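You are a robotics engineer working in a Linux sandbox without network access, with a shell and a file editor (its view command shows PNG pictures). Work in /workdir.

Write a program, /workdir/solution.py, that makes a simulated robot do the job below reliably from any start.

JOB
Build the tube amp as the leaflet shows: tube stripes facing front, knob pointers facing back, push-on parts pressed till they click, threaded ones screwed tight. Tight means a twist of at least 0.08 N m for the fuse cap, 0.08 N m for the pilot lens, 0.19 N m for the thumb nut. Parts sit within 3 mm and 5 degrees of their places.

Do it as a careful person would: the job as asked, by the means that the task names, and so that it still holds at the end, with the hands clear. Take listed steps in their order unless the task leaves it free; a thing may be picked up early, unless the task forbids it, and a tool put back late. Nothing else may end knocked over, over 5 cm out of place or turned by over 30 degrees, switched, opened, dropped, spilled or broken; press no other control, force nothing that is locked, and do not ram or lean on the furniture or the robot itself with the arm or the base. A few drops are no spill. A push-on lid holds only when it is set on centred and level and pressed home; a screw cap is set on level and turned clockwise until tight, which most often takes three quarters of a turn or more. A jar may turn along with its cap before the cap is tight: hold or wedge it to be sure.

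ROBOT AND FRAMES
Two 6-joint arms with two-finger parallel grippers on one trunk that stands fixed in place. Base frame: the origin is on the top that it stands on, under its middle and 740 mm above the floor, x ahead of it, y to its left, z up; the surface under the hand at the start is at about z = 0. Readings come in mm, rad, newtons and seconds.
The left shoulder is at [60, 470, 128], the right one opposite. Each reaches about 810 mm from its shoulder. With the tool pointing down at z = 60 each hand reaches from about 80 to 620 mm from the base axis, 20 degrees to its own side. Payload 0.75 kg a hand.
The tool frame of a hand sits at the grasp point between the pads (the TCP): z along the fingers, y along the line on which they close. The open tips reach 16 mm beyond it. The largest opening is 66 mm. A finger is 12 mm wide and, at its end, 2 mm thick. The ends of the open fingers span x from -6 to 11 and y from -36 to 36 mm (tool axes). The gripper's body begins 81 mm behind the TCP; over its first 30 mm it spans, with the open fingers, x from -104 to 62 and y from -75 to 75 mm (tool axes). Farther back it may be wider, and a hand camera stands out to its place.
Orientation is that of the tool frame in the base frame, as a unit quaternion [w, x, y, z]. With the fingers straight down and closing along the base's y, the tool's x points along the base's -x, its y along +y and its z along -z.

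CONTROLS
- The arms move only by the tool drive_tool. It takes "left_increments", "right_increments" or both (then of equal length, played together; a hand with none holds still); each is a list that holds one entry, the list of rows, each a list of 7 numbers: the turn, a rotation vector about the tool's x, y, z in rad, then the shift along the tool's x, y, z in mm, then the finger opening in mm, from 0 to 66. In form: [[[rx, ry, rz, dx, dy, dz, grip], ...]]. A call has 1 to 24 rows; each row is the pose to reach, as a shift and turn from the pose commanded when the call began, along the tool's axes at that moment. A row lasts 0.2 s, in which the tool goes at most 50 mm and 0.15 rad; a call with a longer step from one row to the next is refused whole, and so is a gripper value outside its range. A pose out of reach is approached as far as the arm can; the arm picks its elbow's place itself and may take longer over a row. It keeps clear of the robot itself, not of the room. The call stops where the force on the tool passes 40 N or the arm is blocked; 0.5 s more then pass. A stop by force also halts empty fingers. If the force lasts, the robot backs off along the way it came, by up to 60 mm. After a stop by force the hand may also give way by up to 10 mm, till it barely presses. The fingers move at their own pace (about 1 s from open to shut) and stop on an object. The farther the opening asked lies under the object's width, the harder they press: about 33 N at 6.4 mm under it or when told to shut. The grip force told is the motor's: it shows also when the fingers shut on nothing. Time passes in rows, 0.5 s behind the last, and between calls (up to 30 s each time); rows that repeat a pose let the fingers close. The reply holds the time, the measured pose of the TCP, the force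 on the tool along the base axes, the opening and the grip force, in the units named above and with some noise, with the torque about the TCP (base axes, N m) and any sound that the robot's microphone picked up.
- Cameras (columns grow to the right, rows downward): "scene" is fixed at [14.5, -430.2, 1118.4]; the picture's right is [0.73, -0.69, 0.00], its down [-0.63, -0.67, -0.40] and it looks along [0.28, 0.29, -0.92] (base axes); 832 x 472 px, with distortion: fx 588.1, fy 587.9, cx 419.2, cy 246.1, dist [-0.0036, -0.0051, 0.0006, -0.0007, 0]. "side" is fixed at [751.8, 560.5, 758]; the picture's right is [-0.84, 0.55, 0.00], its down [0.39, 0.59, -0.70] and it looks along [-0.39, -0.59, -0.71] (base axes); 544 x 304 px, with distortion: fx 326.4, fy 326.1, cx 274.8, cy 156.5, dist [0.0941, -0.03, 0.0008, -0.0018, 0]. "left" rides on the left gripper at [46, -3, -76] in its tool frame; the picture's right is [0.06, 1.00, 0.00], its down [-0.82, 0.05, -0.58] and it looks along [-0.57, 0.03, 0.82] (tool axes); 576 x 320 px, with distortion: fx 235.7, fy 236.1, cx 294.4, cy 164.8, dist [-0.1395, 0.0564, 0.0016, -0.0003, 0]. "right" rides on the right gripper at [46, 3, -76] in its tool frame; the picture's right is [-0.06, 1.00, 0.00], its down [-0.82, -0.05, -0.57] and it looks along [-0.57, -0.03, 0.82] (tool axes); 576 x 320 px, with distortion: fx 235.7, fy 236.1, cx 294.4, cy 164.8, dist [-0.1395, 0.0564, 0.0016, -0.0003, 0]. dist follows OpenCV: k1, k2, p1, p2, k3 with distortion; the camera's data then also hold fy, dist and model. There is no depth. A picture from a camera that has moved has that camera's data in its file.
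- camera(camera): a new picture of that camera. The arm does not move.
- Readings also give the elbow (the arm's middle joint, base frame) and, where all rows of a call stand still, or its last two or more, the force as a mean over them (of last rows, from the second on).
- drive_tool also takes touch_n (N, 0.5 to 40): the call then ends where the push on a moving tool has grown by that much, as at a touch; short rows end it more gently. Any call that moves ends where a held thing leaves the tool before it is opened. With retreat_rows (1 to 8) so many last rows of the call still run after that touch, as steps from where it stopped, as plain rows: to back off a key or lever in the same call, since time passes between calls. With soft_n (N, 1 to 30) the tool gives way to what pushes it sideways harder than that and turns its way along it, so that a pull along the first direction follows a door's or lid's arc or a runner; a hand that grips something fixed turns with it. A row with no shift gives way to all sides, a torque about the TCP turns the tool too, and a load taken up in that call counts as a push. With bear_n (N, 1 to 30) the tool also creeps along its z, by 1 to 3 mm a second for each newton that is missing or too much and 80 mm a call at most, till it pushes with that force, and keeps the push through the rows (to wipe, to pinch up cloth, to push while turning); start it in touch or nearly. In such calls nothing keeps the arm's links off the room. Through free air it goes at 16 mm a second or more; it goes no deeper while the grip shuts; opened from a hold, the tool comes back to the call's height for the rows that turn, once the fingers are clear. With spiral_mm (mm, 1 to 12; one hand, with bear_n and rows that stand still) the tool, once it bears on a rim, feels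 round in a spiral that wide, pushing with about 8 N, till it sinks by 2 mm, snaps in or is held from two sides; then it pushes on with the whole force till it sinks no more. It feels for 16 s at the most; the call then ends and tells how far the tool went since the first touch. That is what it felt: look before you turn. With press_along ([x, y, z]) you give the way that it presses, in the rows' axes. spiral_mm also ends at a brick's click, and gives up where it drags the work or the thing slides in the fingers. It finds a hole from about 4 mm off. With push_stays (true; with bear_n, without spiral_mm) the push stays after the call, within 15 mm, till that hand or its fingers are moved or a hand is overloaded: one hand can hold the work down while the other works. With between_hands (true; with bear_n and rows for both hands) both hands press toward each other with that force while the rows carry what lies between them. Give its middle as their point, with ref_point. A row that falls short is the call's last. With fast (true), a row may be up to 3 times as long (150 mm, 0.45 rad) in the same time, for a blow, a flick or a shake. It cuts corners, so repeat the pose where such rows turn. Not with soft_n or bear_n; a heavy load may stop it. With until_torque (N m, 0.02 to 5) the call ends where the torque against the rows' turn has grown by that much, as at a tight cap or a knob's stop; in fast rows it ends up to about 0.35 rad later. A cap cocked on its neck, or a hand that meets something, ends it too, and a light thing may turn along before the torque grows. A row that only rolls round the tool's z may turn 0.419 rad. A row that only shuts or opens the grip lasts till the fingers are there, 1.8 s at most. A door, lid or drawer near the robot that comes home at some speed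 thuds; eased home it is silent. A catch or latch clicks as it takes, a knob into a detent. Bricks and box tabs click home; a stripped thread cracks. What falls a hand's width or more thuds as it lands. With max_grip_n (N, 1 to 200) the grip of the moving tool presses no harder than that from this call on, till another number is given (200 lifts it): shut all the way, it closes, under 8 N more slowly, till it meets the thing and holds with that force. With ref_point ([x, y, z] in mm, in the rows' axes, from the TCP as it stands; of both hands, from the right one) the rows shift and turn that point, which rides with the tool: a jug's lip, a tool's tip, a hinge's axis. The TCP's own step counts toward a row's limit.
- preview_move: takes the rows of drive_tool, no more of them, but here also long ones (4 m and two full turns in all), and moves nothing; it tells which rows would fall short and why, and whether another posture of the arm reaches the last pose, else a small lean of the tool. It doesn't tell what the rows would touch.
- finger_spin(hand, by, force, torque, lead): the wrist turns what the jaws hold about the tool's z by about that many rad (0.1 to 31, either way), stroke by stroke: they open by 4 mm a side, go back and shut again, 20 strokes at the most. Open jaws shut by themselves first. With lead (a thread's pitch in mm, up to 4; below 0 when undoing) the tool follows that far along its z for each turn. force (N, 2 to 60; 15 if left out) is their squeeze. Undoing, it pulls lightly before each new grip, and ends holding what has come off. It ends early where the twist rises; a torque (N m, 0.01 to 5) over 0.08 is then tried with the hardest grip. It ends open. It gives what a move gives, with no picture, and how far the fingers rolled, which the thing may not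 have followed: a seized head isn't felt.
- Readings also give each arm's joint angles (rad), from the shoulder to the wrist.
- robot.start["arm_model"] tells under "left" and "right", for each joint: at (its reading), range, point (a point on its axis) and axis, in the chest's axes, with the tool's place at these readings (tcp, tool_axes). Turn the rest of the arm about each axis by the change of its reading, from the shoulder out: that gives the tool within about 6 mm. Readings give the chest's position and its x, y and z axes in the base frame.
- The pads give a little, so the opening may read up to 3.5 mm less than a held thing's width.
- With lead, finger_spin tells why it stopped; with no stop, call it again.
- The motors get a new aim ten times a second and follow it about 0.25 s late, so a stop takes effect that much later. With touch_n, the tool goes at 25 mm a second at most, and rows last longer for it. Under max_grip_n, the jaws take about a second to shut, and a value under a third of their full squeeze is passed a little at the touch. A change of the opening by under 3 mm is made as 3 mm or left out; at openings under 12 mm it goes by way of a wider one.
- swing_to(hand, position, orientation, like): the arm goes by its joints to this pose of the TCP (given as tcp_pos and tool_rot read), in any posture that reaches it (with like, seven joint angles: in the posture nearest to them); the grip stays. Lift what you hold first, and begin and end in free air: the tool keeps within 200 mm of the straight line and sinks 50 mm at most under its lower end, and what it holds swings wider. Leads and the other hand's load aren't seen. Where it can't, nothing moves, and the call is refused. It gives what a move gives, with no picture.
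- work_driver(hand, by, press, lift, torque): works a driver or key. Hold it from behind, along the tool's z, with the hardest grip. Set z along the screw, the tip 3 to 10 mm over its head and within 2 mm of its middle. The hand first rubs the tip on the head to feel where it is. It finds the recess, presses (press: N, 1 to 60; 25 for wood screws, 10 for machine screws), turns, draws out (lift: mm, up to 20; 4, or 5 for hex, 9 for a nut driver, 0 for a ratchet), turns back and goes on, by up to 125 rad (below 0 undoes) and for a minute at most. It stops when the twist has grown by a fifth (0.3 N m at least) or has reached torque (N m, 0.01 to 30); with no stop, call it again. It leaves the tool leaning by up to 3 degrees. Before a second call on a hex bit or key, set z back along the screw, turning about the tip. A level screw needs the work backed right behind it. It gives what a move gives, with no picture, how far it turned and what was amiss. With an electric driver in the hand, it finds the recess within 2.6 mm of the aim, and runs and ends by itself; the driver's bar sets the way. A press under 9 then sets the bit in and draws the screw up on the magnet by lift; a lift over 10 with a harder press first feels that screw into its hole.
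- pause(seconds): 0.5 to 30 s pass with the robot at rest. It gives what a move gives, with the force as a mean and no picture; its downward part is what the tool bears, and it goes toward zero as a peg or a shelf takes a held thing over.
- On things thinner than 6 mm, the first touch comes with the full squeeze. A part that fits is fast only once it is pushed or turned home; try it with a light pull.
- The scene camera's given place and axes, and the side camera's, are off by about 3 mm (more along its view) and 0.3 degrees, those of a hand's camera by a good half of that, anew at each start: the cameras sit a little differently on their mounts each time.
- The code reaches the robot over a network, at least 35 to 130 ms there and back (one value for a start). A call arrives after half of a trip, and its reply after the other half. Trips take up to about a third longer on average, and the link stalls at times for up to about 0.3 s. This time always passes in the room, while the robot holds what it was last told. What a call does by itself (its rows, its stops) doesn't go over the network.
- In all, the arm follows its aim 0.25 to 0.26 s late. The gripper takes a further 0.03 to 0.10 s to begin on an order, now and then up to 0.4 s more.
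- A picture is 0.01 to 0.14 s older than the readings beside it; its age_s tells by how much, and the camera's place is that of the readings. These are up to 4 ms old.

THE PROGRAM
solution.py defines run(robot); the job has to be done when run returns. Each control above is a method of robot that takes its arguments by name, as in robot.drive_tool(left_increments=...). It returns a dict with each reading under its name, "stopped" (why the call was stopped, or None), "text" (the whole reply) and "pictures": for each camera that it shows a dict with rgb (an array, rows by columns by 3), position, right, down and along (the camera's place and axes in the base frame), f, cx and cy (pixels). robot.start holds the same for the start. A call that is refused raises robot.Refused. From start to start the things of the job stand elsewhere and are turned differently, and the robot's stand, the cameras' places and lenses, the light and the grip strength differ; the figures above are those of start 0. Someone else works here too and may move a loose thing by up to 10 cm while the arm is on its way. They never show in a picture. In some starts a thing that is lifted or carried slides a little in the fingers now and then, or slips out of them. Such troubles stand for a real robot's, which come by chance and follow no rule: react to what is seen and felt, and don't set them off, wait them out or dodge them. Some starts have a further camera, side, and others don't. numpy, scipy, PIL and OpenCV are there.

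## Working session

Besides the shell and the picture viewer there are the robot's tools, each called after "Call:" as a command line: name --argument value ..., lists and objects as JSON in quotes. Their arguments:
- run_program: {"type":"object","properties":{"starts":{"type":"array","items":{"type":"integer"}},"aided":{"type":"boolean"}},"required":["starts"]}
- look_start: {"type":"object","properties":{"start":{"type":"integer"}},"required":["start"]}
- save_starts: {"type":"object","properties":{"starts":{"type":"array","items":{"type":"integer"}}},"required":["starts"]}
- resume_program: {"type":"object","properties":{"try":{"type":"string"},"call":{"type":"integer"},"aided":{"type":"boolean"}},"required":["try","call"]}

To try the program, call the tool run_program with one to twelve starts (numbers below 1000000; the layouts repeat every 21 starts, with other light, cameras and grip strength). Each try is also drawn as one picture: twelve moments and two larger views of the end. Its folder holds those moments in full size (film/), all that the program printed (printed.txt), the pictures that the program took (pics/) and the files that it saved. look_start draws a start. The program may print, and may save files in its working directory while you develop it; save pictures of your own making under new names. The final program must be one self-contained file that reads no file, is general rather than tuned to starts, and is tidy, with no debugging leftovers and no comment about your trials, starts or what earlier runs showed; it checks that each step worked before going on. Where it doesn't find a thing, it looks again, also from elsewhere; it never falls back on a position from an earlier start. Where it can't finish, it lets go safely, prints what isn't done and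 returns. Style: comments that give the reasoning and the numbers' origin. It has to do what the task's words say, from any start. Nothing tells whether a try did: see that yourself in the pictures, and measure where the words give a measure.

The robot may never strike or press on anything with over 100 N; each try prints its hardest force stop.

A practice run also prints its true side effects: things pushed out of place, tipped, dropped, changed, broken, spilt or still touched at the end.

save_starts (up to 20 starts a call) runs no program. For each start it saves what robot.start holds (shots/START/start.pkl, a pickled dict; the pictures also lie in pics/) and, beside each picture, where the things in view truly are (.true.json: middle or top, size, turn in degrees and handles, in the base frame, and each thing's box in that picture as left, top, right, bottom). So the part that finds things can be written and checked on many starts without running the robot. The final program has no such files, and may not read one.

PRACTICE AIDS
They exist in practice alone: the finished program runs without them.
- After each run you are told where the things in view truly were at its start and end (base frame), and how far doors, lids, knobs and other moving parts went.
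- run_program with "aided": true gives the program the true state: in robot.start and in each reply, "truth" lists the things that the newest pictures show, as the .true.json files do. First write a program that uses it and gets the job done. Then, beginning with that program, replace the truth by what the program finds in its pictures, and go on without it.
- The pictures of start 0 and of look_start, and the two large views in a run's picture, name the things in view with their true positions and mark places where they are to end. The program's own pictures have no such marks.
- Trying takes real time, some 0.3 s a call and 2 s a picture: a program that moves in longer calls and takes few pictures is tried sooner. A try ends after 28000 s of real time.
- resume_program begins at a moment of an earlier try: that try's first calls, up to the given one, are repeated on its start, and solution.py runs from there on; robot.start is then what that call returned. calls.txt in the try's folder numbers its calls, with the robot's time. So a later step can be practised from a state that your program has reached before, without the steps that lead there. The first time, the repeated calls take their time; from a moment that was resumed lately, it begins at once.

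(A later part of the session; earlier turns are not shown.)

```bash
cd /workdir && sed -n 216,420p src/f_cell.py
```

```text
            fresh = norm(place_of(cameras) - views[-1].eye, axis=1) > 70
            joints, cameras, sights = joints[fresh], cameras[fresh], sights[fresh]
        return views

    def scene_views(self):
        for arm in self.arms:
            self.park(arm)
        return [View(self.ear.listen(self.robot.camera(camera="scene"))["pictures"]["scene"], "scene")]

    def get_to_know(self):
        """Finds chassis and boards in the scene camera's picture, learns the arms' errors and finds the parts."""
        scene = self.scene_views()
        self.chassis.search(scene, (180, 480), (-200, 120))
        self.chassis.doubt = np.zeros((6, 6))  # it defines the world till it is touched
        self.boards[0].search(scene, (240, 440), (140, 360))
        self.boards[1].search(scene, (240, 440), (-480, -280))
        self.unseen[0] = box(FIELD_X, FIELD_Y, (0, TALLEST))
        views = []
        for arm, ys in zip(self.arms, HALVES):
            fresh = self.calibrate(arm) + self.survey(arm, FIELD_X, ys)
            self.park(arm)
            for view in fresh:
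                arm.locate(view)
            views += fresh
        self.leaflet.search([view for view in views if view.eye[1] < -150], (460, 580), (-480, -340), (-16, 17))
        self.find_parts(KINDS.values(), views, FIELD_X, FIELD_Y)
        self.unseen = []
        lens = KINDS["pilot lens"]  # if it hides its dome, the fuse cap may have been taken for it
        if not all(self.inspect(part) for part in list(self.parts) if part.kind is lens):
            self.look_for(lens)

    def follow_stands(self):
        """Finds out by the scene camera whether someone has moved the chassis or a board, with all that is on it."""
        scene = self.scene_views()
        for stand in (self.chassis, *self.boards):
            (x, y, _), yaw, moved = place_of(stand.frame), np.degrees(yaw_of(stand.frame)), Stand(stand.shape, stand.body)
            stayed = moved.search(scene, (x - 4, x + 4), (y - 4, y + 4), (yaw, yaw + 1))
            if moved.search(scene, (x - 112, x + 112), (y - 112, y + 112), (yaw - 40, yaw + 41)) > 1.3 * stayed:
                for part in self.parts:
                    if stand.covers(part.core):
                        part.move(moved.frame @ inv(stand.frame) @ part.frame)
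                stand.frame, stand.doubt = moved.frame, moved.doubt

    def missing(self, kind):
        return kind.count - sum(part.kind is kind for part in self.parts)

    def look_for(self, kind):
        """Surveys the table till no part of this kind is missing: first round the place where one was last seen."""
        areas, place = [(FIELD_X, FIELD_Y)], self.last_seen.pop(kind, None)
        if place is not None:  # it may have been moved by 100 mm, or have rolled
            areas.insert(0, (np.clip(place[0] + [-130, 130], *FIELD_X), np.clip(place[1] + [-130, 130], *FIELD_Y)))
        for xs, ys in areas:
            if not self.missing(kind):
                return
            views, known = [], self.unseen
            self.unseen = known + [box(xs, ys, (0, TALLEST))]
            try:
                for arm, half in zip(self.arms, HALVES):
                    if np.ptp(np.clip(ys, *half)) > 10:
                        self.park(self.other(arm))
                        views += self.survey(arm, xs, np.clip(ys, *half))
            finally:
                self.unseen = known
            for _ in range(2 if xs is not FIELD_X else 4):
                for part in self.find_parts([kind], views, xs, ys) if self.missing(kind) else ():
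                    self.inspect(part)

    def places(self, xs, ys):
        """A grid of the places within these bounds on which something may rest."""
        places = grid(xs, ys, 4)
        for stand in (*self.boards, self.chassis):
            places[stand.covers(places), 2] = 2 * stand.body[0].half[2]
        return places

    def rings(self, kind):
        """The seats in which the boards hold parts of this kind."""
        tubes, knobs = self.boards
        rings = {"small tube": (tubes, SMALL_RINGS, 10.5, 6), "power tube": (tubes, BIG_RINGS, 10, 14), "rectifier": (tubes, BIG_RINGS, 10, 14),
                 "fuse cap": (knobs, [FUSE_RING], 8.7, 21), "pilot lens": (knobs, [LENS_RING], 9, 7), "guard": (knobs, [(0, -60)], 20, 0)}
        board, places, height, depth = rings.get(kind.name, (None, [], 0, 0))
        return [Seat(kind, board, shift(*at, height), (depth,) * (depth > 0), 2) for at in places]

    def sockets(self, kind):
        """All seats in which a loose part of this kind may stand."""
        return self.rings(kind) + [seat for seat in self.seats if seat.kind is kind and not seat.fast]

    def obstacles(self, but=()):
        """The solids in which no part can be: all but the tops that it may rest on."""
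        fittings = [solid for board in self.boards for solid in board.solids()[1:]]
        return self.furniture[1:] + fittings + self.things([*but, *self.boards])

    def find_parts(self, kinds, views, xs, ys):
        """Adds the parts of these kinds that are missing from the list, as far as the views show them within the bounds. Gives them."""
        for stand in (*self.boards, self.leaflet):
            for view in views:
                if norm(view.eye - place_of(stand.frame)) < 450:
                    stand.refine(view, self.things([stand]))
        places, known = self.places(xs, ys), len(self.parts)
        weights = view_weights(views, places + 15 * Z, self.things())

        def plausibility(kind, frame):
            """Parts are laid out on their board, and what has proved a mistake is tried again only for want of anything better."""
            core = apply(frame, [kind.core * Z])[0]
            astray = self.boards[kind.board].solids()[0].distance(core) > 130
            return 0.75 ** astray * 0.6 ** sum(kind is mistaken and norm(place - core) < 15 for mistaken, place in self.mistakes)

        for kind in filter(self.missing, kinds):
            homes = [seat for seat in self.sockets(kind) if seat.part or seat not in self.seats]
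            found = seek(kind, views, places, weights, self.furniture + self.things(), homes, [seat.frame for seat in homes], self.random)
            for score, frame in sorted(((score * plausibility(kind, frame), frame) for score, frame in found), key=lambda find: -find[0]):
                if self.missing(kind) and score > 0.25 and kind.fits_among(self.loose_solids(), frame, 5):
                    self.parts.append(Part(kind, frame))
        return self.parts[known:]

    def look_closely(self, arm, part, earlier):
        """A picture of the part from near, from another side than the earlier ones and so that its ends and mark show."""
        joints, cameras = self.viewpoints(arm, part.core, (125, 190), (0, 66))
        eyes, others = place_of(cameras), [solid for solid in self.things([part]) if solid.half.min() > 5]

        def hidden(points, eyes):
            return np.array([np.any([solid.hides(points, eye, 3) for solid in others], 0) for eye in eyes], bool).reshape(len(eyes), len(points))

        def mark_shown(eyes):
            """For each eye and each spin of the part: whether the mark would show."""
            frames = part.frame @ turn(Z, rad(np.arange(0, 360, 15)))
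            middles = apply(frames, [part.kind.shape.mark[:, :3].mean(0)])[:, 0]
            return part.kind.shape.shows_mark(apply(inv(frames), eyes), 0.45).T & ~hidden(middles, eyes) & (middles[:, 2] > part.core[2] - 45)

        sights = unit(eyes - part.core)
        apart = np.min([angle_between(sights, view.eye - part.core) for view in earlier] + [np.full(len(eyes), rad(55))], 0)
        slant = np.abs(np.sin(2 * angle_between(sights, axis_of(part.frame))))
        covered = hidden(apply(part.frame, np.r_[part.kind.spheres[:, :3], [part.kind.core * Z]]), eyes).mean(1)
        merits = 2 * apart + slant - 4 * covered - norm(eyes - part.core, axis=1) / 150
        if isinstance(part.shape, Marked):
            merits += 1.5 * mark_shown(eyes)[:, 0]
        elif part.kind.marked:
            merits += 6 * (mark_shown(eyes) & ~mark_shown(np.reshape([view.eye for view in earlier], (-1, 3))).any(0)).mean(1)
        return self.look_from_best(arm, joints, merits)

    def nearest_arm(self, point):
        return min(self.arms, key=lambda arm: norm(point - arm.shoulder))

    def examine(self, part, views):
        """Finds the part's pose in close views. Gives its likeness plus the share of its edges that are hit, by how much
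        it beats every quite different pose, and how clearly its mark shows."""
        kind, others = part.kind, self.things([part])
        places = self.places(*(part.core[:2, None] + [-8, 8]))
        # A loose neighbour that seems to be in its way may itself be wrongly placed.
        solids = [TABLE] + self.things([other for other in self.parts if not kind.fits_among(other.solids(), part.frame, 3)])
        found = seek(kind, views, places, view_weights(views, places + 15 * Z, others), solids, self.sockets(kind), [part.frame], self.random)
        score, frame = found[0]
        rival = max([other for other, way in found if axis_of(way) @ axis_of(frame) < 0.5], default=0)
        part.frame, part.doubt, part.shape = frame, spread(4, 2), kind.shape
        share = np.median([part.refine(view, others) or 0 for view in views])
        mark = part.find_mark(views, others) if kind.marked else 1
        if kind.marked and part.oriented:
            for view in views:
                part.refine(view, others)
        return score + share, score - rival, mark

    def inspect(self, part):
        """Takes close pictures till the part's pose is beyond doubt. Says whether it is there, and else drops it from the list."""
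        arm = self.nearest_arm(part.core)
        self.park(self.other(arm))
        views = [self.look_closely(arm, part, [])]
        while len(views) < 5:
            views.append(self.look_closely(arm, part, views))
            score, lead, mark = self.examine(part, views)
            clear = lead > 0.05 and mark > 0.65 or len(views) > 3 and part.oriented
            if clear and score > part.kind.clutter + 0.15 or len(views) > 2 and score < 0.8:
                break
        if score < part.kind.clutter:
            self.mistakes.append((part.kind, part.core))
        if self.is_twin(part, views, score):
            return False
        if score < part.kind.clutter:
            self.unseen += part.solids() if score > 0.85 else []  # something may be there all the same
            self.lose(part)
            return False
        part.straighten()
        part.sure = True
        return True

    def is_twin(self, part, views, score):
        """Whether the close views show the part's twin rather than itself. If so, the two change names in the list."""
        kind = KINDS.get(part.kind.twin)
        listed = [other for other in self.parts if other.kind is kind]
        if not kind or part.sure or any(other.sure for other in listed):
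            return False
        twin, rest = part.taken_for(kind), [other for other in self.parts if other not in (part, *listed)]
        self.parts[self.parts.index(part)] = twin
        twin.sure = self.examine(twin, views)[0] > max(score, kind.clutter)
        self.parts = rest + ([twin] + [other.taken_for(part.kind) for other in listed] if twin.sure else [part] + listed)
        return twin.sure

    def lose(self, part):
        self.parts.remove(part)
        self.last_seen[part.kind], part.seat = part.core, None
```

```bash
cd /workdir && cat src/g_plan.py
```

```text
# ------------------------------------------------------------------------------------------------
# Choosing arm and grasp, and a place to set a part down on where no one grasp will do
# ------------------------------------------------------------------------------------------------

HOVER = 14.0  # how far a part or the finger tips stay above what they are to meet, till a picture has been taken
PUSH_GAP = 3.0  # how far behind a part the tips come down to push it


@dataclass
class Move:
    cost: float
    arm: Arm
    grasp: np.ndarray  # the tool's pose in the part's frame
    seat: Seat
    spin: np.ndarray  # the part's pose in the seat's frame
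    stroke: float = 0.0  # how far the hand can then turn it clockwise


def rise_for(kind, frame, tools):
    """How far the open hand must go up for its tips to clear a part in this pose."""
    top = (apply(frame, kind.spheres[:, :3])[:, 2] + kind.spheres[:, 3]).max()
    return top + HOVER - (place_of(tools) + TIP * axis_of(tools))[..., 2]


def strokes(costs):
    """For each grasp: through how many spins the hand can turn on clockwise."""
    free, steps = np.isfinite(costs), 0
    for step in range(1, costs.shape[-1]):
        free = free & np.isfinite(np.roll(costs, step, -1))
        steps = steps + free
    return steps


def links(first, second):
    """The cost of one grasp in two poses, by the part's spin in the second: spins x arms x grips x grasp's spins."""
    return np.array([first + np.roll(second, -spin, -1) for spin in range(first.shape[-1])])


def levelling(frame):
    """The spin about its axis from which grasps are tabled for a part in this pose, so that some close level."""
    return turn(Z, np.arctan2(-frame[2, 1], -frame[2, 0]) * (abs(frame[2, 2]) < 0.98))


class Planner:
    def __init__(self, cell):
        self.cell = cell
        self.snags = []  # the tool's poses where the present step has gone wrong before

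    def shyness(self, tools):
        """A cost for being placed and turned like one of the snags, so that the next try is another one."""
        twists = [twist_between(snag, tools) / [0.6, 0.6, 0.6, 25, 25, 100] for snag in self.snags]
        return sum(1.5 * np.exp(-(twist ** 2).sum(-1)) for twist in twists)

    def costs(self, part, frame, depth=0.0, wanted=True):
        """What each grasp of the part in this pose costs, by arm, grip and spin. The cost is infinite where an arm
        can't come straight down to it. It grows with the hand's tilt, near things and joint limits, and for
        a stretched arm, whose height is hard to set."""
        cell, kind = self.cell, part.kind
        tools = frame @ kind.grasps
        tilt, slant = angle_between(axis_of(tools), -Z), np.abs(tools[..., 2, 1])
        costs, solids = np.full((2, *tilt.shape), np.inf), cell.furniture + cell.things([part])
        for arm, cost, chosen in zip(cell.arms, costs, np.broadcast_to(wanted & (tilt < rad(68)) & (slant < 0.55), costs.shape)):
            heights = np.array([0, 0.3, 1])[:, None] * np.maximum(rise_for(kind, frame, tools[chosen]), depth + HOVER)
            joints = arm.joints_for(shift(z=heights) @ tools[chosen])
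            slack, gap = joint_slack(joints).min(0), np.zeros(chosen.sum())
            free = (slack > 0) & (np.ptp(joints, axis=0).max(-1) < 1)
            for stage in joints[::-1]:
                gap[free] = cell.gaps(arm, stage[free], kind.opening, solids)
                free &= gap > 1
            cost[chosen] = np.where(free, 0.5 * (tilt[chosen] / rad(45)) ** 2 + (slant[chosen] / 0.35) ** 2
                                    + np.maximum(1 - gap / 6, 0) ** 2 + np.maximum(1 - slack / 0.2, 0) ** 2
                                    + np.maximum(2.1 - 2 * joints[0, :, 2], 0) ** 2, np.inf)
        off_middle = 0 if kind.round else np.abs(kind.grasps[..., 0, 3]) / 150  # the guard would hang askew
        return costs + off_middle + self.shyness(tools)

    def ease(self, part, frame):
        """The cost of the best grasp of the part in this pose."""
        return self.costs(part, frame @ levelling(frame)).min()

    def seat_costs(self, part, seat, frame):
        """The costs in a socket count double, and a thread wants long strokes. Also gives those, in rad."""
        costs = 2 * self.costs(part, frame, seat.depth * (part.seat is None))
        # A camera that looks along a long part's axis sees neither its lower end nor how it leans.
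        sights = apply(part.kind.grasps, [place_of(self.cell.arms[0].mount)])[..., 0, :]
        costs += (part.kind.height > 30) * 1.5 * np.maximum(1 - np.hypot(sights[..., 0], sights[..., 1]) / 60, 0)
        turns = strokes(costs) * 2 * np.pi / part.kind.spins
        return costs + (seat.torque > 0) * 2.5 / (turns + 0.3), turns

    def best(self, part, costs, seat, spins, turns=None):
        """The cheapest move among the links with these spins."""
        kind, costs = part.kind, costs[spins]
        costs = costs + self.cell.random.uniform(0, 0.05, costs.shape)  # so that a second try differs from the first
        spin, arm, grip, around = np.unravel_index(costs.argmin(), costs.shape)
        stroke = 0 if turns is None else turns[arm, grip, (around + spins[spin]) % kind.spins]
        return Move(costs.min(), self.cell.arms[arm], kind.grasps[grip, around], seat, kind.spun(spins[spin]), stroke)

    def stopovers(self, part, pitch):
        """Free places for setting the part down with its axis at this angle from the vertical."""
        cell, kind, others = self.cell, part.kind, self.cell.obstacles([part])
        rings = [] if pitch else [ring for ring in cell.rings(kind) if kind.fits_among(cell.loose_solids([part]), ring.frame, 1)]
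        if not pitch and kind.sections[0][2] < 0.3 * kind.core:  # it doesn't stand safely on its stem
            return rings
        places = cell.places(FIELD_X, FIELD_Y)
        reach = np.ones((int(kind.size / 2) + 3,) * 2)
        flat = cv2.erode(places[..., 2], reach) == cv2.dilate(places[..., 2], reach)
        places = places[::4, ::4][(flat & (places[..., 2] < PLATE))[::4, ::4]]
        room = np.min([solid.distance(places + 15 * Z) for solid in others], 0)
        out = np.array([norm(places - arm.shoulder, axis=1) for arm in cell.arms])
        merits = np.where((room > kind.size * np.sin(pitch) + 30) & (out.min(0) > 250), np.minimum(room, 90) - out.max(0) / 10, -np.inf)
        frames, yaws = [], np.arange(0, 360, 60 if np.sin(pitch) > 0.1 else 360)
        while np.isfinite(merits).any() and len(frames) < max(6 * len(yaws), 10):
            place = places[merits.argmax()]
            merits[norm(places - place, axis=1) < 80] = -np.inf
            rests = turn(Z, rad(yaws + 30 * (len(frames) % 12 == 6))) @ turn(Y, pitch)
            frames += list(pose(place + kind.rest_height(pitch) * Z) @ rests @ shift(z=-kind.core))
        return rings + [Seat(kind, None, frame) for frame in frames]

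    def plan(self, part, seat):
        """The next move: to the seat if a good grasp fits both ends, else to where the part can be taken anew."""
        kind, spins, level = part.kind, np.arange(part.kind.spins), levelling(part.frame)
        here = self.costs(part, part.frame @ level)
        there, turns = self.seat_costs(part, seat, seat.frame @ level)
        move = self.best(part, links(here, there), seat, spins[:1] if kind.marked else spins, turns)
        move.cost = move.cost if part.oriented else np.inf

        wanted = np.isfinite(here + np.zeros_like(there)).any(-1, keepdims=True) | np.isfinite(there).any(-1, keepdims=True)
        # Upright is best. What is upside down and hemmed in may first have to go to a freer place as it is.
        upright = np.full(here.shape, np.inf)
        for pitch, enough in ((0, 3), (np.pi / 2, 8), (angle_between(axis_of(part.frame), Z), 99)):
            for stop in self.stopovers(part, pitch) if move.cost > enough else ():
                between = self.costs(part, stop.frame, stop.depth, wanted)
                onward = links(there, between).min((1, 2, 3))
                if not part.oriented:  # the mark must come round to the other side
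                    onward = 4 + (stop.frame @ kind.spun(spins))[:, :3, 1] @ (part.frame @ level)[:3, 1] + 6 * pitch
                # Where two moves won't do either, the part should get upright, or to where it can be set upright.
                upright = upright if pitch else np.minimum(upright, between)
                detour = 20 + 3 * pitch + min(links(upright, between).min(), 5) / 2 + self.cell.random.uniform(0, 0.5)
                onward = np.minimum(onward if kind.marked else np.full(kind.spins, onward.min()), detour)
                way = self.best(part, links(here, between) + 1.5 + onward[:, None, None, None], stop, spins)
                move = min(move, way, key=lambda option: option.cost)
        if np.isinf(move.cost):
            raise Trouble(f"no way is found to bring the {kind.name} to its place")
        move.grasp, move.spin = level @ move.grasp, (level if move.seat is seat else np.eye(4)) @ move.spin @ inv(level)
        return move

    def plan_stroke(self, part):
        """The grasp from which a threaded part can best be turned on."""
        costs, turns = self.seat_costs(part, part.seat, part.frame)
        move = self.best(part, costs[None], part.seat, [0], turns)
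        if np.isinf(move.cost):
            raise Trouble(f"no arm can turn the {part.kind.name}")
        return move

    def plan_press(self, part, opening):
        """The pose in which the finger tips best stand on top of a seated part. Gives arm, pose and the point of touch."""
        cell, leans = self.cell, rad(np.arange(-60, 61, 10))
        points = np.array([(PAD - 6 * np.sign(lean), 0, TIP) for lean in leans])  # a leaning tip stands on its lower edge
        tools = (part.seat.frame @ shift(z=part.kind.height) @ turn(Z, rad(np.arange(0, 360, 15)))[:, None]
                 @ turn(Y, leans) @ HAND_DOWN @ pose(-points))
        options = []
        for arm in cell.arms:
            joints = arm.joints_for(shift(z=[0, 2 * HOVER])[:, None, None] @ tools)
            slack = joint_slack(joints).min(0)
            for at in zip(*np.nonzero(slack > 0)):
                gap = cell.gaps(arm, joints[0][at], opening, cell.furniture + cell.things([part]))
                cost = 2 * leans[at[1]] ** 2 + max(1 - gap / 8, 0) ** 2 + max(1 - slack[at] / 0.3, 0) ** 2 + self.shyness(tools[at])
                options += [(cost, arm, tools[at], points[at[1]])] * bool(gap > 1)
        if not options:
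            raise Trouble(f"no arm can press on the {part.kind.name}")
        return min(options, key=lambda option: option[0])[1:]

    def pushes(self, part, floor):
        """Ways and lengths by which the part can slide to where it is easier to take, the best first."""
        kind, (x, y, z) = part.kind, axis_of(part.frame)
        others = self.cell.obstacles([part]) + [board.solids()[0] for board in self.cell.boards if floor < BOARD_TOP]
        lengths, options = np.arange(0, 91, 5), []
        for step in range(8):
            way = turn(Z, np.arctan2(y, x) + step * np.pi / 4)[:3, 0]
            gaps = clearance(others, apply(pose(np.outer(lengths, way)) @ part.frame, kind.spheres[:, :3]), kind.spheres[:, 3])
            rolls = abs(z) < 0.2 and step % 4 > 0  # pushed from the side, what lies flat may roll anywhere
            for length in lengths[np.cumprod(gaps > min(gaps[0], 1) - 1.5) > 0][3::3]:
                ease = max(self.ease(part, pose(slid * way) @ part.frame) for slid in (length - 4, length + 2))
                options.append((ease + length / 100 + 3 * rolls, way, length))
        return [option[1:] for option in sorted(options, key=lambda option: option[0]) if np.isfinite(option[0])]

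    def plan_push(self, part):
        """A push with the shut finger tips that frees a wedged part. Gives the arm, the tool's first pose and the shift."""
        cell, arm, fingers = self.cell, self.cell.nearest_arm(part.core), hand_spheres(0)[:2 * len(FINGER_SPHERES)]
        x, y, floor = cell.places(*np.repeat(part.core[:2, None], 2, 1))[0, 0]
        solids, backs = cell.furniture + cell.things([part]), np.arange(8, part.kind.size + 40, 1.5)
        for way, length in self.pushes(part, floor)[:12]:
            # The hand's spin, its lean about x and y, its offset to the side and its lift are drawn at random, then round the best ones.
            draws, push = cell.random.normal(0, [2, 0.4, 0.4, 2, 8], (1200, 5)), (length + PUSH_GAP) * way
            for _ in range(4):
                # The lower the tips the better, but between a round part and a wall there is room only higher up.
                lifts = np.minimum(np.abs(draws[:, 4]), max(min(part.core[2] - floor, 16), 3))
                hands = (pose(np.outer(draws[:, 3], np.cross(Z, way)) + np.outer(lifts, Z), rotation(draws[:, 1:4] * [1, 1, 0]))
                         @ turn(Z, draws[:, 0]))
                tools = pose((x, y, floor + 6) - np.outer(backs, way))[:, None] @ hands @ HAND_DOWN @ shift(-PAD, 0, -TIP)
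                back = (clearance(part.solids(), apply(tools, fingers[:, :3]), fingers[:, 3]) > PUSH_GAP).argmax(0)
                tools = tools[back, np.arange(len(draws))]
                joints = arm.joints_for(pose([0 * Z, push / 2, push, 20 * Z, 60 * Z, push + 60 * Z])[:, None] @ tools)
                free = (joint_slack(joints).min(0) > 0.05) & (np.ptp(joints, axis=0).max(-1) < 1) & (back > 0)
                gap = np.full(len(draws), -99.0)
                gap[free] = cell.gaps(arm, joints[:, free], 0, solids).min(0)
                costs = (backs[back] / 10 + ((draws[:, 1:] / [1, 1, 6, 12]) ** 2).sum(1) + 6 * np.maximum(1 - gap / 6, 0) ** 2
                         + self.shyness(tools))
                draws = np.repeat(draws[np.argsort(costs)[:15]], 25, 0) + cell.random.normal(0, [0.15, 0.05, 0.05, 1, 1.5], (375, 5))
            if gap[costs.argmin()] > 1:
                return arm, tools[costs.argmin()], push
        raise Trouble(f"the fingers find no room at the {part.kind.name}")
```

```bash
cd /workdir && cat src/h_hands.py src/i_job.py
```

```text
# ------------------------------------------------------------------------------------------------
# Handling the parts
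# ------------------------------------------------------------------------------------------------

# Twists in N m. A running thread takes under 0.05. Once the part meets its seat the twist grows by 0.8 a radian,
# and the fingers slip from about 0.3 on, which makes the hand wander and shove the chassis.
SEATED_TWIST, TIGHT_TWIST = 0.11, 0.21
LEAD = 0.17  # mm that a thread advances per radian


class Fitter:
    def __init__(self, robot):
        self.cell = Cell(robot)
        self.planner = Planner(self.cell)

    def move_to(self, arm, tool, **options):
        stopped = arm.glide(tool, **options)
        if stopped:
            raise Trouble(f"the {arm.side} arm was stopped: {stopped}")

    def sight(self, part, view, degrees, mm, frame=None):
        """Corrects the part's pose as this hand's camera sees it, within these bounds. One picture leaves much
        open, so wider bounds are taken only where they fit clearly better. Says whether the part shows."""
        before, fits = (part.frame, part.doubt), []
        # The guard looks much the same one stripe further on.
        for slid, wider, handicap in [(0, 1, 0), (0, 5, 0.15)] + [(-GUARD_PITCH, 1, 0.05), (GUARD_PITCH, 1, 0.05)] * (not part.kind.round):
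            part.frame, part.doubt = before[0] @ shift(slid), before[1]
            part.loosen(wider * np.array(degrees), wider * np.array(mm), frame)
            share = part.refine(view, self.cell.things([part]), VIEW_ERROR)
            if share and share >= 0.5:
                fits.append((share - handicap, part.frame, part.doubt))
        part.frame, part.doubt = max(fits, key=lambda found: found[0])[1:] if fits else before
        return bool(fits)

    def grip(self, part, move):
        """Goes over the part, looks at it once more, comes straight down and shuts the fingers on it."""
        cell, arm, kind = self.cell, move.arm, part.kind
        cell.park(cell.other(arm))
        arm.opening, tool = kind.opening, part.frame @ move.grasp
        cell.travel(arm, arm.joints_for(shift(z=rise_for(kind, part.frame, tool)) @ tool))
        if not self.sight(part, cell.look(arm), 1, (1.5, 1.5, 0.5)):
            raise Trouble(f"the {kind.name} does not show under the hand")
        part.straighten()
        tool = part.frame @ move.grasp
        self.move_to(arm, shift(z=HOVER / 2 + rise_for(kind, part.frame, tool) - HOVER) @ tool)
        self.move_to(arm, tool, step=8, rest=1)
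        arm.settle(tool, across=1.5, upright=1.5)
        before = arm.tool
        arm.set_fingers(0)
        if not -4.5 < arm.width - kind.width < 4:  # the pads give by up to 3.5 mm
            self.open_and_rise(arm, part)
            raise Trouble(f"the fingers missed the {kind.name}")
        # The fingers centre the part between them and turn it square to their faces.
        hold = inv((before + arm.tool) / 2) @ part.frame
        hold = aligned(pose(place_of(hold), rotation(rotation_vector(hold[:3, :3]))), axis_of(hold) * [1, 0, 1])
        middle = apply(hold, [place_of(move.grasp @ shift(PAD, 0, 8)) * [not kind.round, 0, 1]])[0]
        arm.part, part.hold = part, shift(y=-middle[1]) @ hold
        part.frame, part.doubt = arm.tool @ part.hold, np.zeros((6, 6))
        part.loosen((0.3, 1, 0.3), (0.5, 0.3, 0.5), arm.tool @ shift(PAD, 0, 8))
        part.loosen((0, 0, 0.4), 0, part.frame)

    def open_and_rise(self, arm, part):
        arm.set_fingers(max(part.kind.opening, arm.width + 8))
        if arm.part:
            part.move(arm.tool @ part.hold)
        arm.part = part.hold = None
        self.move_to(arm, shift(z=max(rise_for(part.kind, part.frame, arm.tool), 0)) @ arm.tool, step=10, rest=1)

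    def check_hold(self, arm, stand):
        """Looks at the held part and at what is under it. The part may have slid or swung, but only along the pads."""
        part = arm.part
        if arm.width < part.kind.width - 8:
            raise Trouble(f"the {part.kind.name} has slipped out of the fingers")
        view = self.cell.look(arm)
        self.sight(part, view, (0.2, 0.7, 0.2), (0.4, 0.2, 0.4), arm.tool @ shift(PAD, 0, 8))
        part.hold = inv(arm.tool) @ part.frame
        if stand in self.cell.boards:  # a board shifts a little whenever something is taken off it
            stand.doubt = stand.doubt + spread((0, 0, 0.5), (1.5, 1.5, 0))
            stand.refine(view, self.cell.things([stand]), VIEW_ERROR)

    def pick(self, part, move):
        """Takes the part and lifts it out of what it stands in."""
        self.grip(part, move)
        stood_in = [seat for seat in self.cell.sockets(part.kind) if seat.holds(part.frame)]
        origin = stood_in[0] if stood_in else Seat(part.kind, None, part.frame)
        part.seat, part.way_back = None, Move(0, move.arm, move.grasp, origin, turn(Z, yaw_of(inv(origin.frame) @ part.frame)))
        self.move_to(move.arm, shift(z=max(origin.depth, 6) + HOVER) @ move.arm.tool, step=6)

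    def lift_clear(self, arm):
        """Lifts the held part straight out of whatever it may be in."""
        part, heights = arm.part, np.arange(0, 80, 4)
        centres = apply(shift(z=heights) @ part.frame, part.kind.spheres[:, :3])
        height = heights[np.minimum(clearance([TABLE] + self.cell.things([part]), centres, part.kind.spheres[:, 3]), HOVER / 2).argmax()]
        if height:
            self.move_to(arm, shift(z=height) @ arm.tool, step=6)

    def push_free(self, part):
        """Slides a part that lies too close to other things to be taken."""
        arm, tool, push = self.planner.plan_push(part)
        self.cell.park(self.cell.other(arm))
        arm.opening = 0.0
        self.cell.travel(arm, arm.joints_for(shift(z=60) @ tool))
        self.move_to(arm, tool, step=8, rest=1)
        arm.settle(tool, across=2, upright=2)
        self.move_to(arm, pose(push) @ tool, step=3, rest=1)
        part.move(pose(push - PUSH_GAP * unit(push)) @ part.frame)
        self.move_to(arm, pose(push - 5 * unit(push)) @ tool, step=3)
        self.move_to(arm, shift(z=60) @ arm.tool, rest=1)

    def set_in(self, part, move):
        """Carries the part over its seat, aims by the camera and lowers it in."""
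        cell, arm, seat = self.cell, move.arm, move.seat

        def tool(height):
            """The tool's pose for the part to be this high above home."""
            return shift(z=height) @ seat.frame @ move.spin @ inv(part.hold)

        def offset():
            return place_of(arm.tool @ part.hold - seat.frame)

        def sink(edge, level, leeway):
            """Bears down lightly at the height of an edge. If the part then stays above the level, it feels round for
            the hole, unless the hand has strayed so far that aiming anew is better. Says whether it got below."""
            arm.follow([arm.joints_for(tool(min(offset()[2], edge) - 1))], rest=2, force=6, point=point, pace=5)
            if offset()[2] > level and norm(offset()[:2]) < leeway:
                arm.feel_for_hole(int(leeway))
            return offset()[2] < level

        def lower(leeway):
            """Goes past each rim and on to the bottom. Says whether the part got there."""
            for rim, goal in zip(seat.rims, [rim + 3 for rim in seat.rims[1:]] + [seat.play]):
                arm.settle(tool(rim + 3), point, 2, 2)
                self.check_hold(arm, seat.stand)
                arm.settle(tool(rim + 3), point)
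                # First only a little way in, so that the part bears lightly if it meets the rim.
                self.move_to(arm, tool(max(rim - 5, goal)), step=1.5, rest=1)
                inside = max(rim - 3.5, goal + 1.5)  # the chamfers let it sink by up to 2.6 mm beside the hole
                if offset()[2] > inside and not sink(rim - 1.5, inside, leeway):
                    return False
                if offset()[2] > goal + 1:
                    self.move_to(arm, tool(goal), step=3, rest=1)
            return sink(goal, min(inside, goal + 3), leeway + 1)

        cell.travel(arm, arm.joints_for(tool(seat.depth + HOVER)))
        self.check_hold(arm, seat.stand)
        if not seat.depth:
            self.move_to(arm, tool(4), step=6)
            self.move_to(arm, tool(-1.5), step=2, rest=1)
            return
        point = place_of(part.hold)
        for leeway in (2.3, 2.8, 3.3, 4):
            if lower(leeway) and (cell.ear.clicks >= 0 or move is part.way_back):
                return
            arm.relax()
            self.move_to(arm, shift(z=seat.depth + 5 - offset()[2]) @ arm.tool, step=4)
            part.loosen((0, 0, 1), (0, 0, 2), part.frame)  # the rim may have pushed it up between the fingers
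            if cell.ear.clicks < 0 and move is not part.way_back:
                raise Trouble(f"the {part.kind.name} has levered another part out")
        raise Trouble(f"the {part.kind.name} does not go into its place")

    def press(self, arm, tool, point):
        """Pushes straight down, harder and harder, till there is a click. Says whether there was one."""
        ear, joints = self.cell.ear, arm.joints_for(tool)
        clicks = ear.clicks
        for force in (16, 23, 30, 38, 48):
            arm.follow([joints], rest=3, force=force, point=point, pace=5 if force < 32 else 40)
            if ear.clicks > clicks or place_of(arm.tool - tool)[2] < -5:
                break
        arm.relax()
        return ear.clicks > clicks

    def press_on_top(self, part):
        """Presses with the finger tips, which bear more than a grip on a smooth part does. Gives the arm and whether it clicked."""
        opening = part.kind.width - 12  # the tips then straddle a dome and the hole in a shield
        arm, tool, point = self.planner.plan_press(part, opening)
        self.cell.park(self.cell.other(arm))
        arm.opening = opening
        self.cell.travel(arm, arm.joints_for(shift(z=2 * HOVER) @ tool))
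        self.move_to(arm, shift(z=6) @ tool, step=6, rest=1)
        arm.settle(shift(z=6) @ tool, point)
        self.move_to(arm, tool, step=2)
        clicked = self.press(arm, tool, point)
        self.move_to(arm, shift(z=HOVER) @ arm.tool, step=6)
        arm.set_fingers(part.kind.opening)
        return arm, clicked

    def stroke(self, arm, part, angle, twist, step=0.12):
        """Turns the held part clockwise about its seat's axis, as far as the arm can. Says whether the twist stopped it."""
        axis = pose(place_of(part.seat.frame))
        angles = np.linspace(0, angle, int(abs(angle) / step) + 2)[1:]
        path = arm.joints_for(axis @ shift(z=-LEAD * angles) @ turn(Z, -angles) @ inv(axis) @ arm.tool)
        smooth = np.abs(np.diff(np.vstack([arm.joints, path]), axis=0)).max(1) < 0.5  # no joint jumps from one end of its range to the other
        path = path[np.cumprod(smooth & (joint_slack(path) > -0.06)) > 0]
        stopped = len(path) and arm.follow(path, rest=2, force=4, point=place_of(part.hold), until_torque=twist)
        if stopped and "torque" not in stopped:
            raise Trouble(f"the {arm.side} arm was stopped: {stopped}")
        if not stopped:
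            arm.relax()
        return bool(stopped)


# ------------------------------------------------------------------------------------------------
# The job
# ------------------------------------------------------------------------------------------------

TRIES = 7  # for each step


class Job(Fitter):
    def __init__(self, robot):
        super().__init__(robot)
        self.seats = self.cell.seats

    def loose_part(self, seat):
        """The part that stands loose in the seat, or else the one of its kind that is easiest to take."""
        loose = [part for part in self.cell.parts if part.kind is seat.kind and part.seat in (None, seat)]
        if not loose:
            raise Trouble(f"no {seat.kind.name} is to be seen")
        return min(loose, key=lambda part: (not seat.holds(part.frame), self.planner.ease(part, part.frame)))

    def bring(self, seat):
        """Brings a part to the seat, by way of other places if need be, and holds it there. Gives the last move."""
        part = self.loose_part(seat)
        for _ in range(6):
            if not self.cell.inspect(part):
                raise Trouble(f"the {part.kind.name} is not where it seemed to be")
            if self.planner.ease(part, part.frame) > 5.5:  # no grasp at all, or only such as have failed
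                self.push_free(part)
                continue
            move = self.planner.plan(part, seat)
            self.pick(part, move)
            self.set_in(part, move)
            if move.seat is seat:
                seat.part, part.seat = part, seat
                return move
            self.open_and_rise(move.arm, part)
            part.loosen(4, 3)
        raise Trouble(f"the {part.kind.name} does not come to its place")

    def check_seated(self, seat, arm):
        """Looks at the part that the hand has just let go of. Gives how high it is above home, or None if it doesn't show."""
        part = seat.part
        self.cell.slid()
        view, offset = self.cell.look(arm), inv(seat.frame) @ part.frame
        part.frame = seat.frame @ shift(z=np.clip(offset[2, 3], 0, seat.play)) @ turn(Z, yaw_of(offset))
        part.doubt = np.zeros((6, 6))
        if not self.sight(part, view, (0.5, 0.5, 3), (0.4, 0.4, 1.5), part.frame):
            return None
        return place_of(part.frame - seat.frame)[2]

    def push_on(self, seat):
        move = self.bring(seat)
        arm, part = move.arm, seat.part
        # The guard only lies on its posts; all else clicks, some parts already while they are set in.
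        clicked = self.cell.ear.clicks > 0 or seat.play and self.press(arm, seat.frame @ move.spin @ inv(part.hold), place_of(part.hold))
        self.open_and_rise(arm, part)
        height = self.check_seated(seat, arm)
        if seat.play and not clicked and height is not None:
            arm, clicked = self.press_on_top(part)
            height = self.check_seated(seat, arm)
        if not clicked and (seat.play or height is None or height > 2.5):
            raise Trouble(f"the {part.kind.name} has not gone home")
        if part.kind.marked and abs(yaw_of(inv(seat.frame) @ part.frame)) > rad(4):
            raise Trouble(f"the {part.kind.name} faces the wrong way")

    def screw_in(self, seat):
        if not seat.filled:
            move = self.bring(seat)
            self.stroke(move.arm, seat.part, move.stroke, TIGHT_TWIST)  # till the thread has caught, the part would lean when let go
            self.open_and_rise(move.arm, seat.part)
        part = seat.part
        for _ in range(45):  # a nut takes 38 rad, and far from the arm a stroke is short
            offset = inv(seat.frame) @ part.frame
            part.frame = seat.frame @ shift(z=np.clip(offset[2, 3], 0, seat.play)) @ turn(Z, yaw_of(offset))
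            move = self.planner.plan_stroke(part)
            self.grip(part, move)
            seated = self.stroke(move.arm, part, move.stroke, SEATED_TWIST)
            # A stop takes the load off, so that a second, slow twist starts from nothing and proves the tightness.
            tight = seated and self.stroke(move.arm, part, 0.6, TIGHT_TWIST, 0.04)
            self.open_and_rise(move.arm, part)
            self.cell.slid()
            if tight:
                height = self.check_seated(seat, move.arm)
                if height is None or height < 2.5:
                    return
                # Tight while still high: the thread is crossed.
                self.grip(part, move)
                self.stroke(move.arm, part, -1.5, 1)
                self.open_and_rise(move.arm, part)
        raise Trouble(f"the {part.kind.name} does not get tight")

    def fill(self, seat):
        (self.screw_in if seat.torque else self.push_on)(seat)
        seat.part.frame, seat.fast = seat.frame, True

    def empty_hands(self):
        """Puts back what a hand holds, unless it stands in its seat or is gone."""
        for arm in self.cell.arms:
            part = arm.part
            if part:
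                arm.relax()
                part.move(arm.tool @ part.hold)
            if part and arm.width < part.kind.width - 8:
                arm.part = part.hold = None
                self.cell.lose(part)
            elif part:
                if not part.seat:
                    self.lift_clear(arm)
                    self.set_in(part, part.way_back)
                self.open_and_rise(arm, part)

    def recover(self, seat):
        """After a trouble: frees the hands and makes sure of where things are."""
        cell = self.cell
        self.planner.snags += [arm.tool for arm in cell.arms]
        self.empty_hands()
        cell.follow_stands()
        if cell.ear.clicks < 0:  # a pop without a snap: the nearest push-on part has been levered out
            cell.ear.clicks, fast = 0, [other for other in self.seats[::-1] if other.fast and other.play and not other.torque]
            if fast:
                self.press_on_top(min(fast, key=lambda other: norm(place_of(other.frame - seat.frame)[:2])).part)
            cell.ear.clicks = 0
        part = seat.part
        if seat.filled:
            part.seat = None
            if cell.inspect(part) and seat.torque and seat.holds(part.frame) and axis_of(part.frame)[2] > np.cos(rad(8)):
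                part.seat = seat  # its thread has caught
        for kind in KINDS.values():
            if cell.missing(kind) and (kind is seat.kind or kind in cell.last_seen):
                cell.look_for(kind)

    def persist(self, step, remedy):
        """Tries a step, with the remedy before each further try. Says whether it worked."""
        for attempt in range(TRIES):
            try:
                if attempt:
                    remedy()
                step()
                return True
            except (Trouble, self.cell.robot.Refused) as trouble:
                print(f"Trouble: {trouble}.")
        return False

    def build(self):
        if not self.persist(self.cell.get_to_know, self.empty_hands):
            raise Trouble("the things are not found")
        for seat in self.seats:
            self.cell.ear.clicks, self.planner.snags = 0, []
            # A part that is in its seat, though not proved fast, doesn't stand in the way of the next steps.
            if not self.persist(lambda: self.fill(seat), lambda: self.recover(seat)) and not seat.filled:
                raise Trouble(f"the {seat.kind.name} can't be fitted")
            self.empty_hands()

    def withdraw(self):
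        """Lets go and takes the arms away, as far as that can be done."""
        try:
            self.empty_hands()
        except (Trouble, self.cell.robot.Refused):
            for arm in self.cell.arms:
                if arm.part:
                    arm.glide(shift(z=-60) @ arm.tool, step=4, touch_n=8)
                    self.open_and_rise(arm, arm.part)
        for arm in self.cell.arms:
            self.cell.park(arm)


def run(robot):
    job = Job(robot)
    for stage in (job.build, job.withdraw):
        try:
            stage()
        except (Trouble, robot.Refused) as trouble:
            print(f"Stopped: {trouble}.")
    left = [seat.kind.name for seat in job.seats if not seat.fast]
    print("Not done: " + ", ".join(left) if left else "The amp is built.")
```

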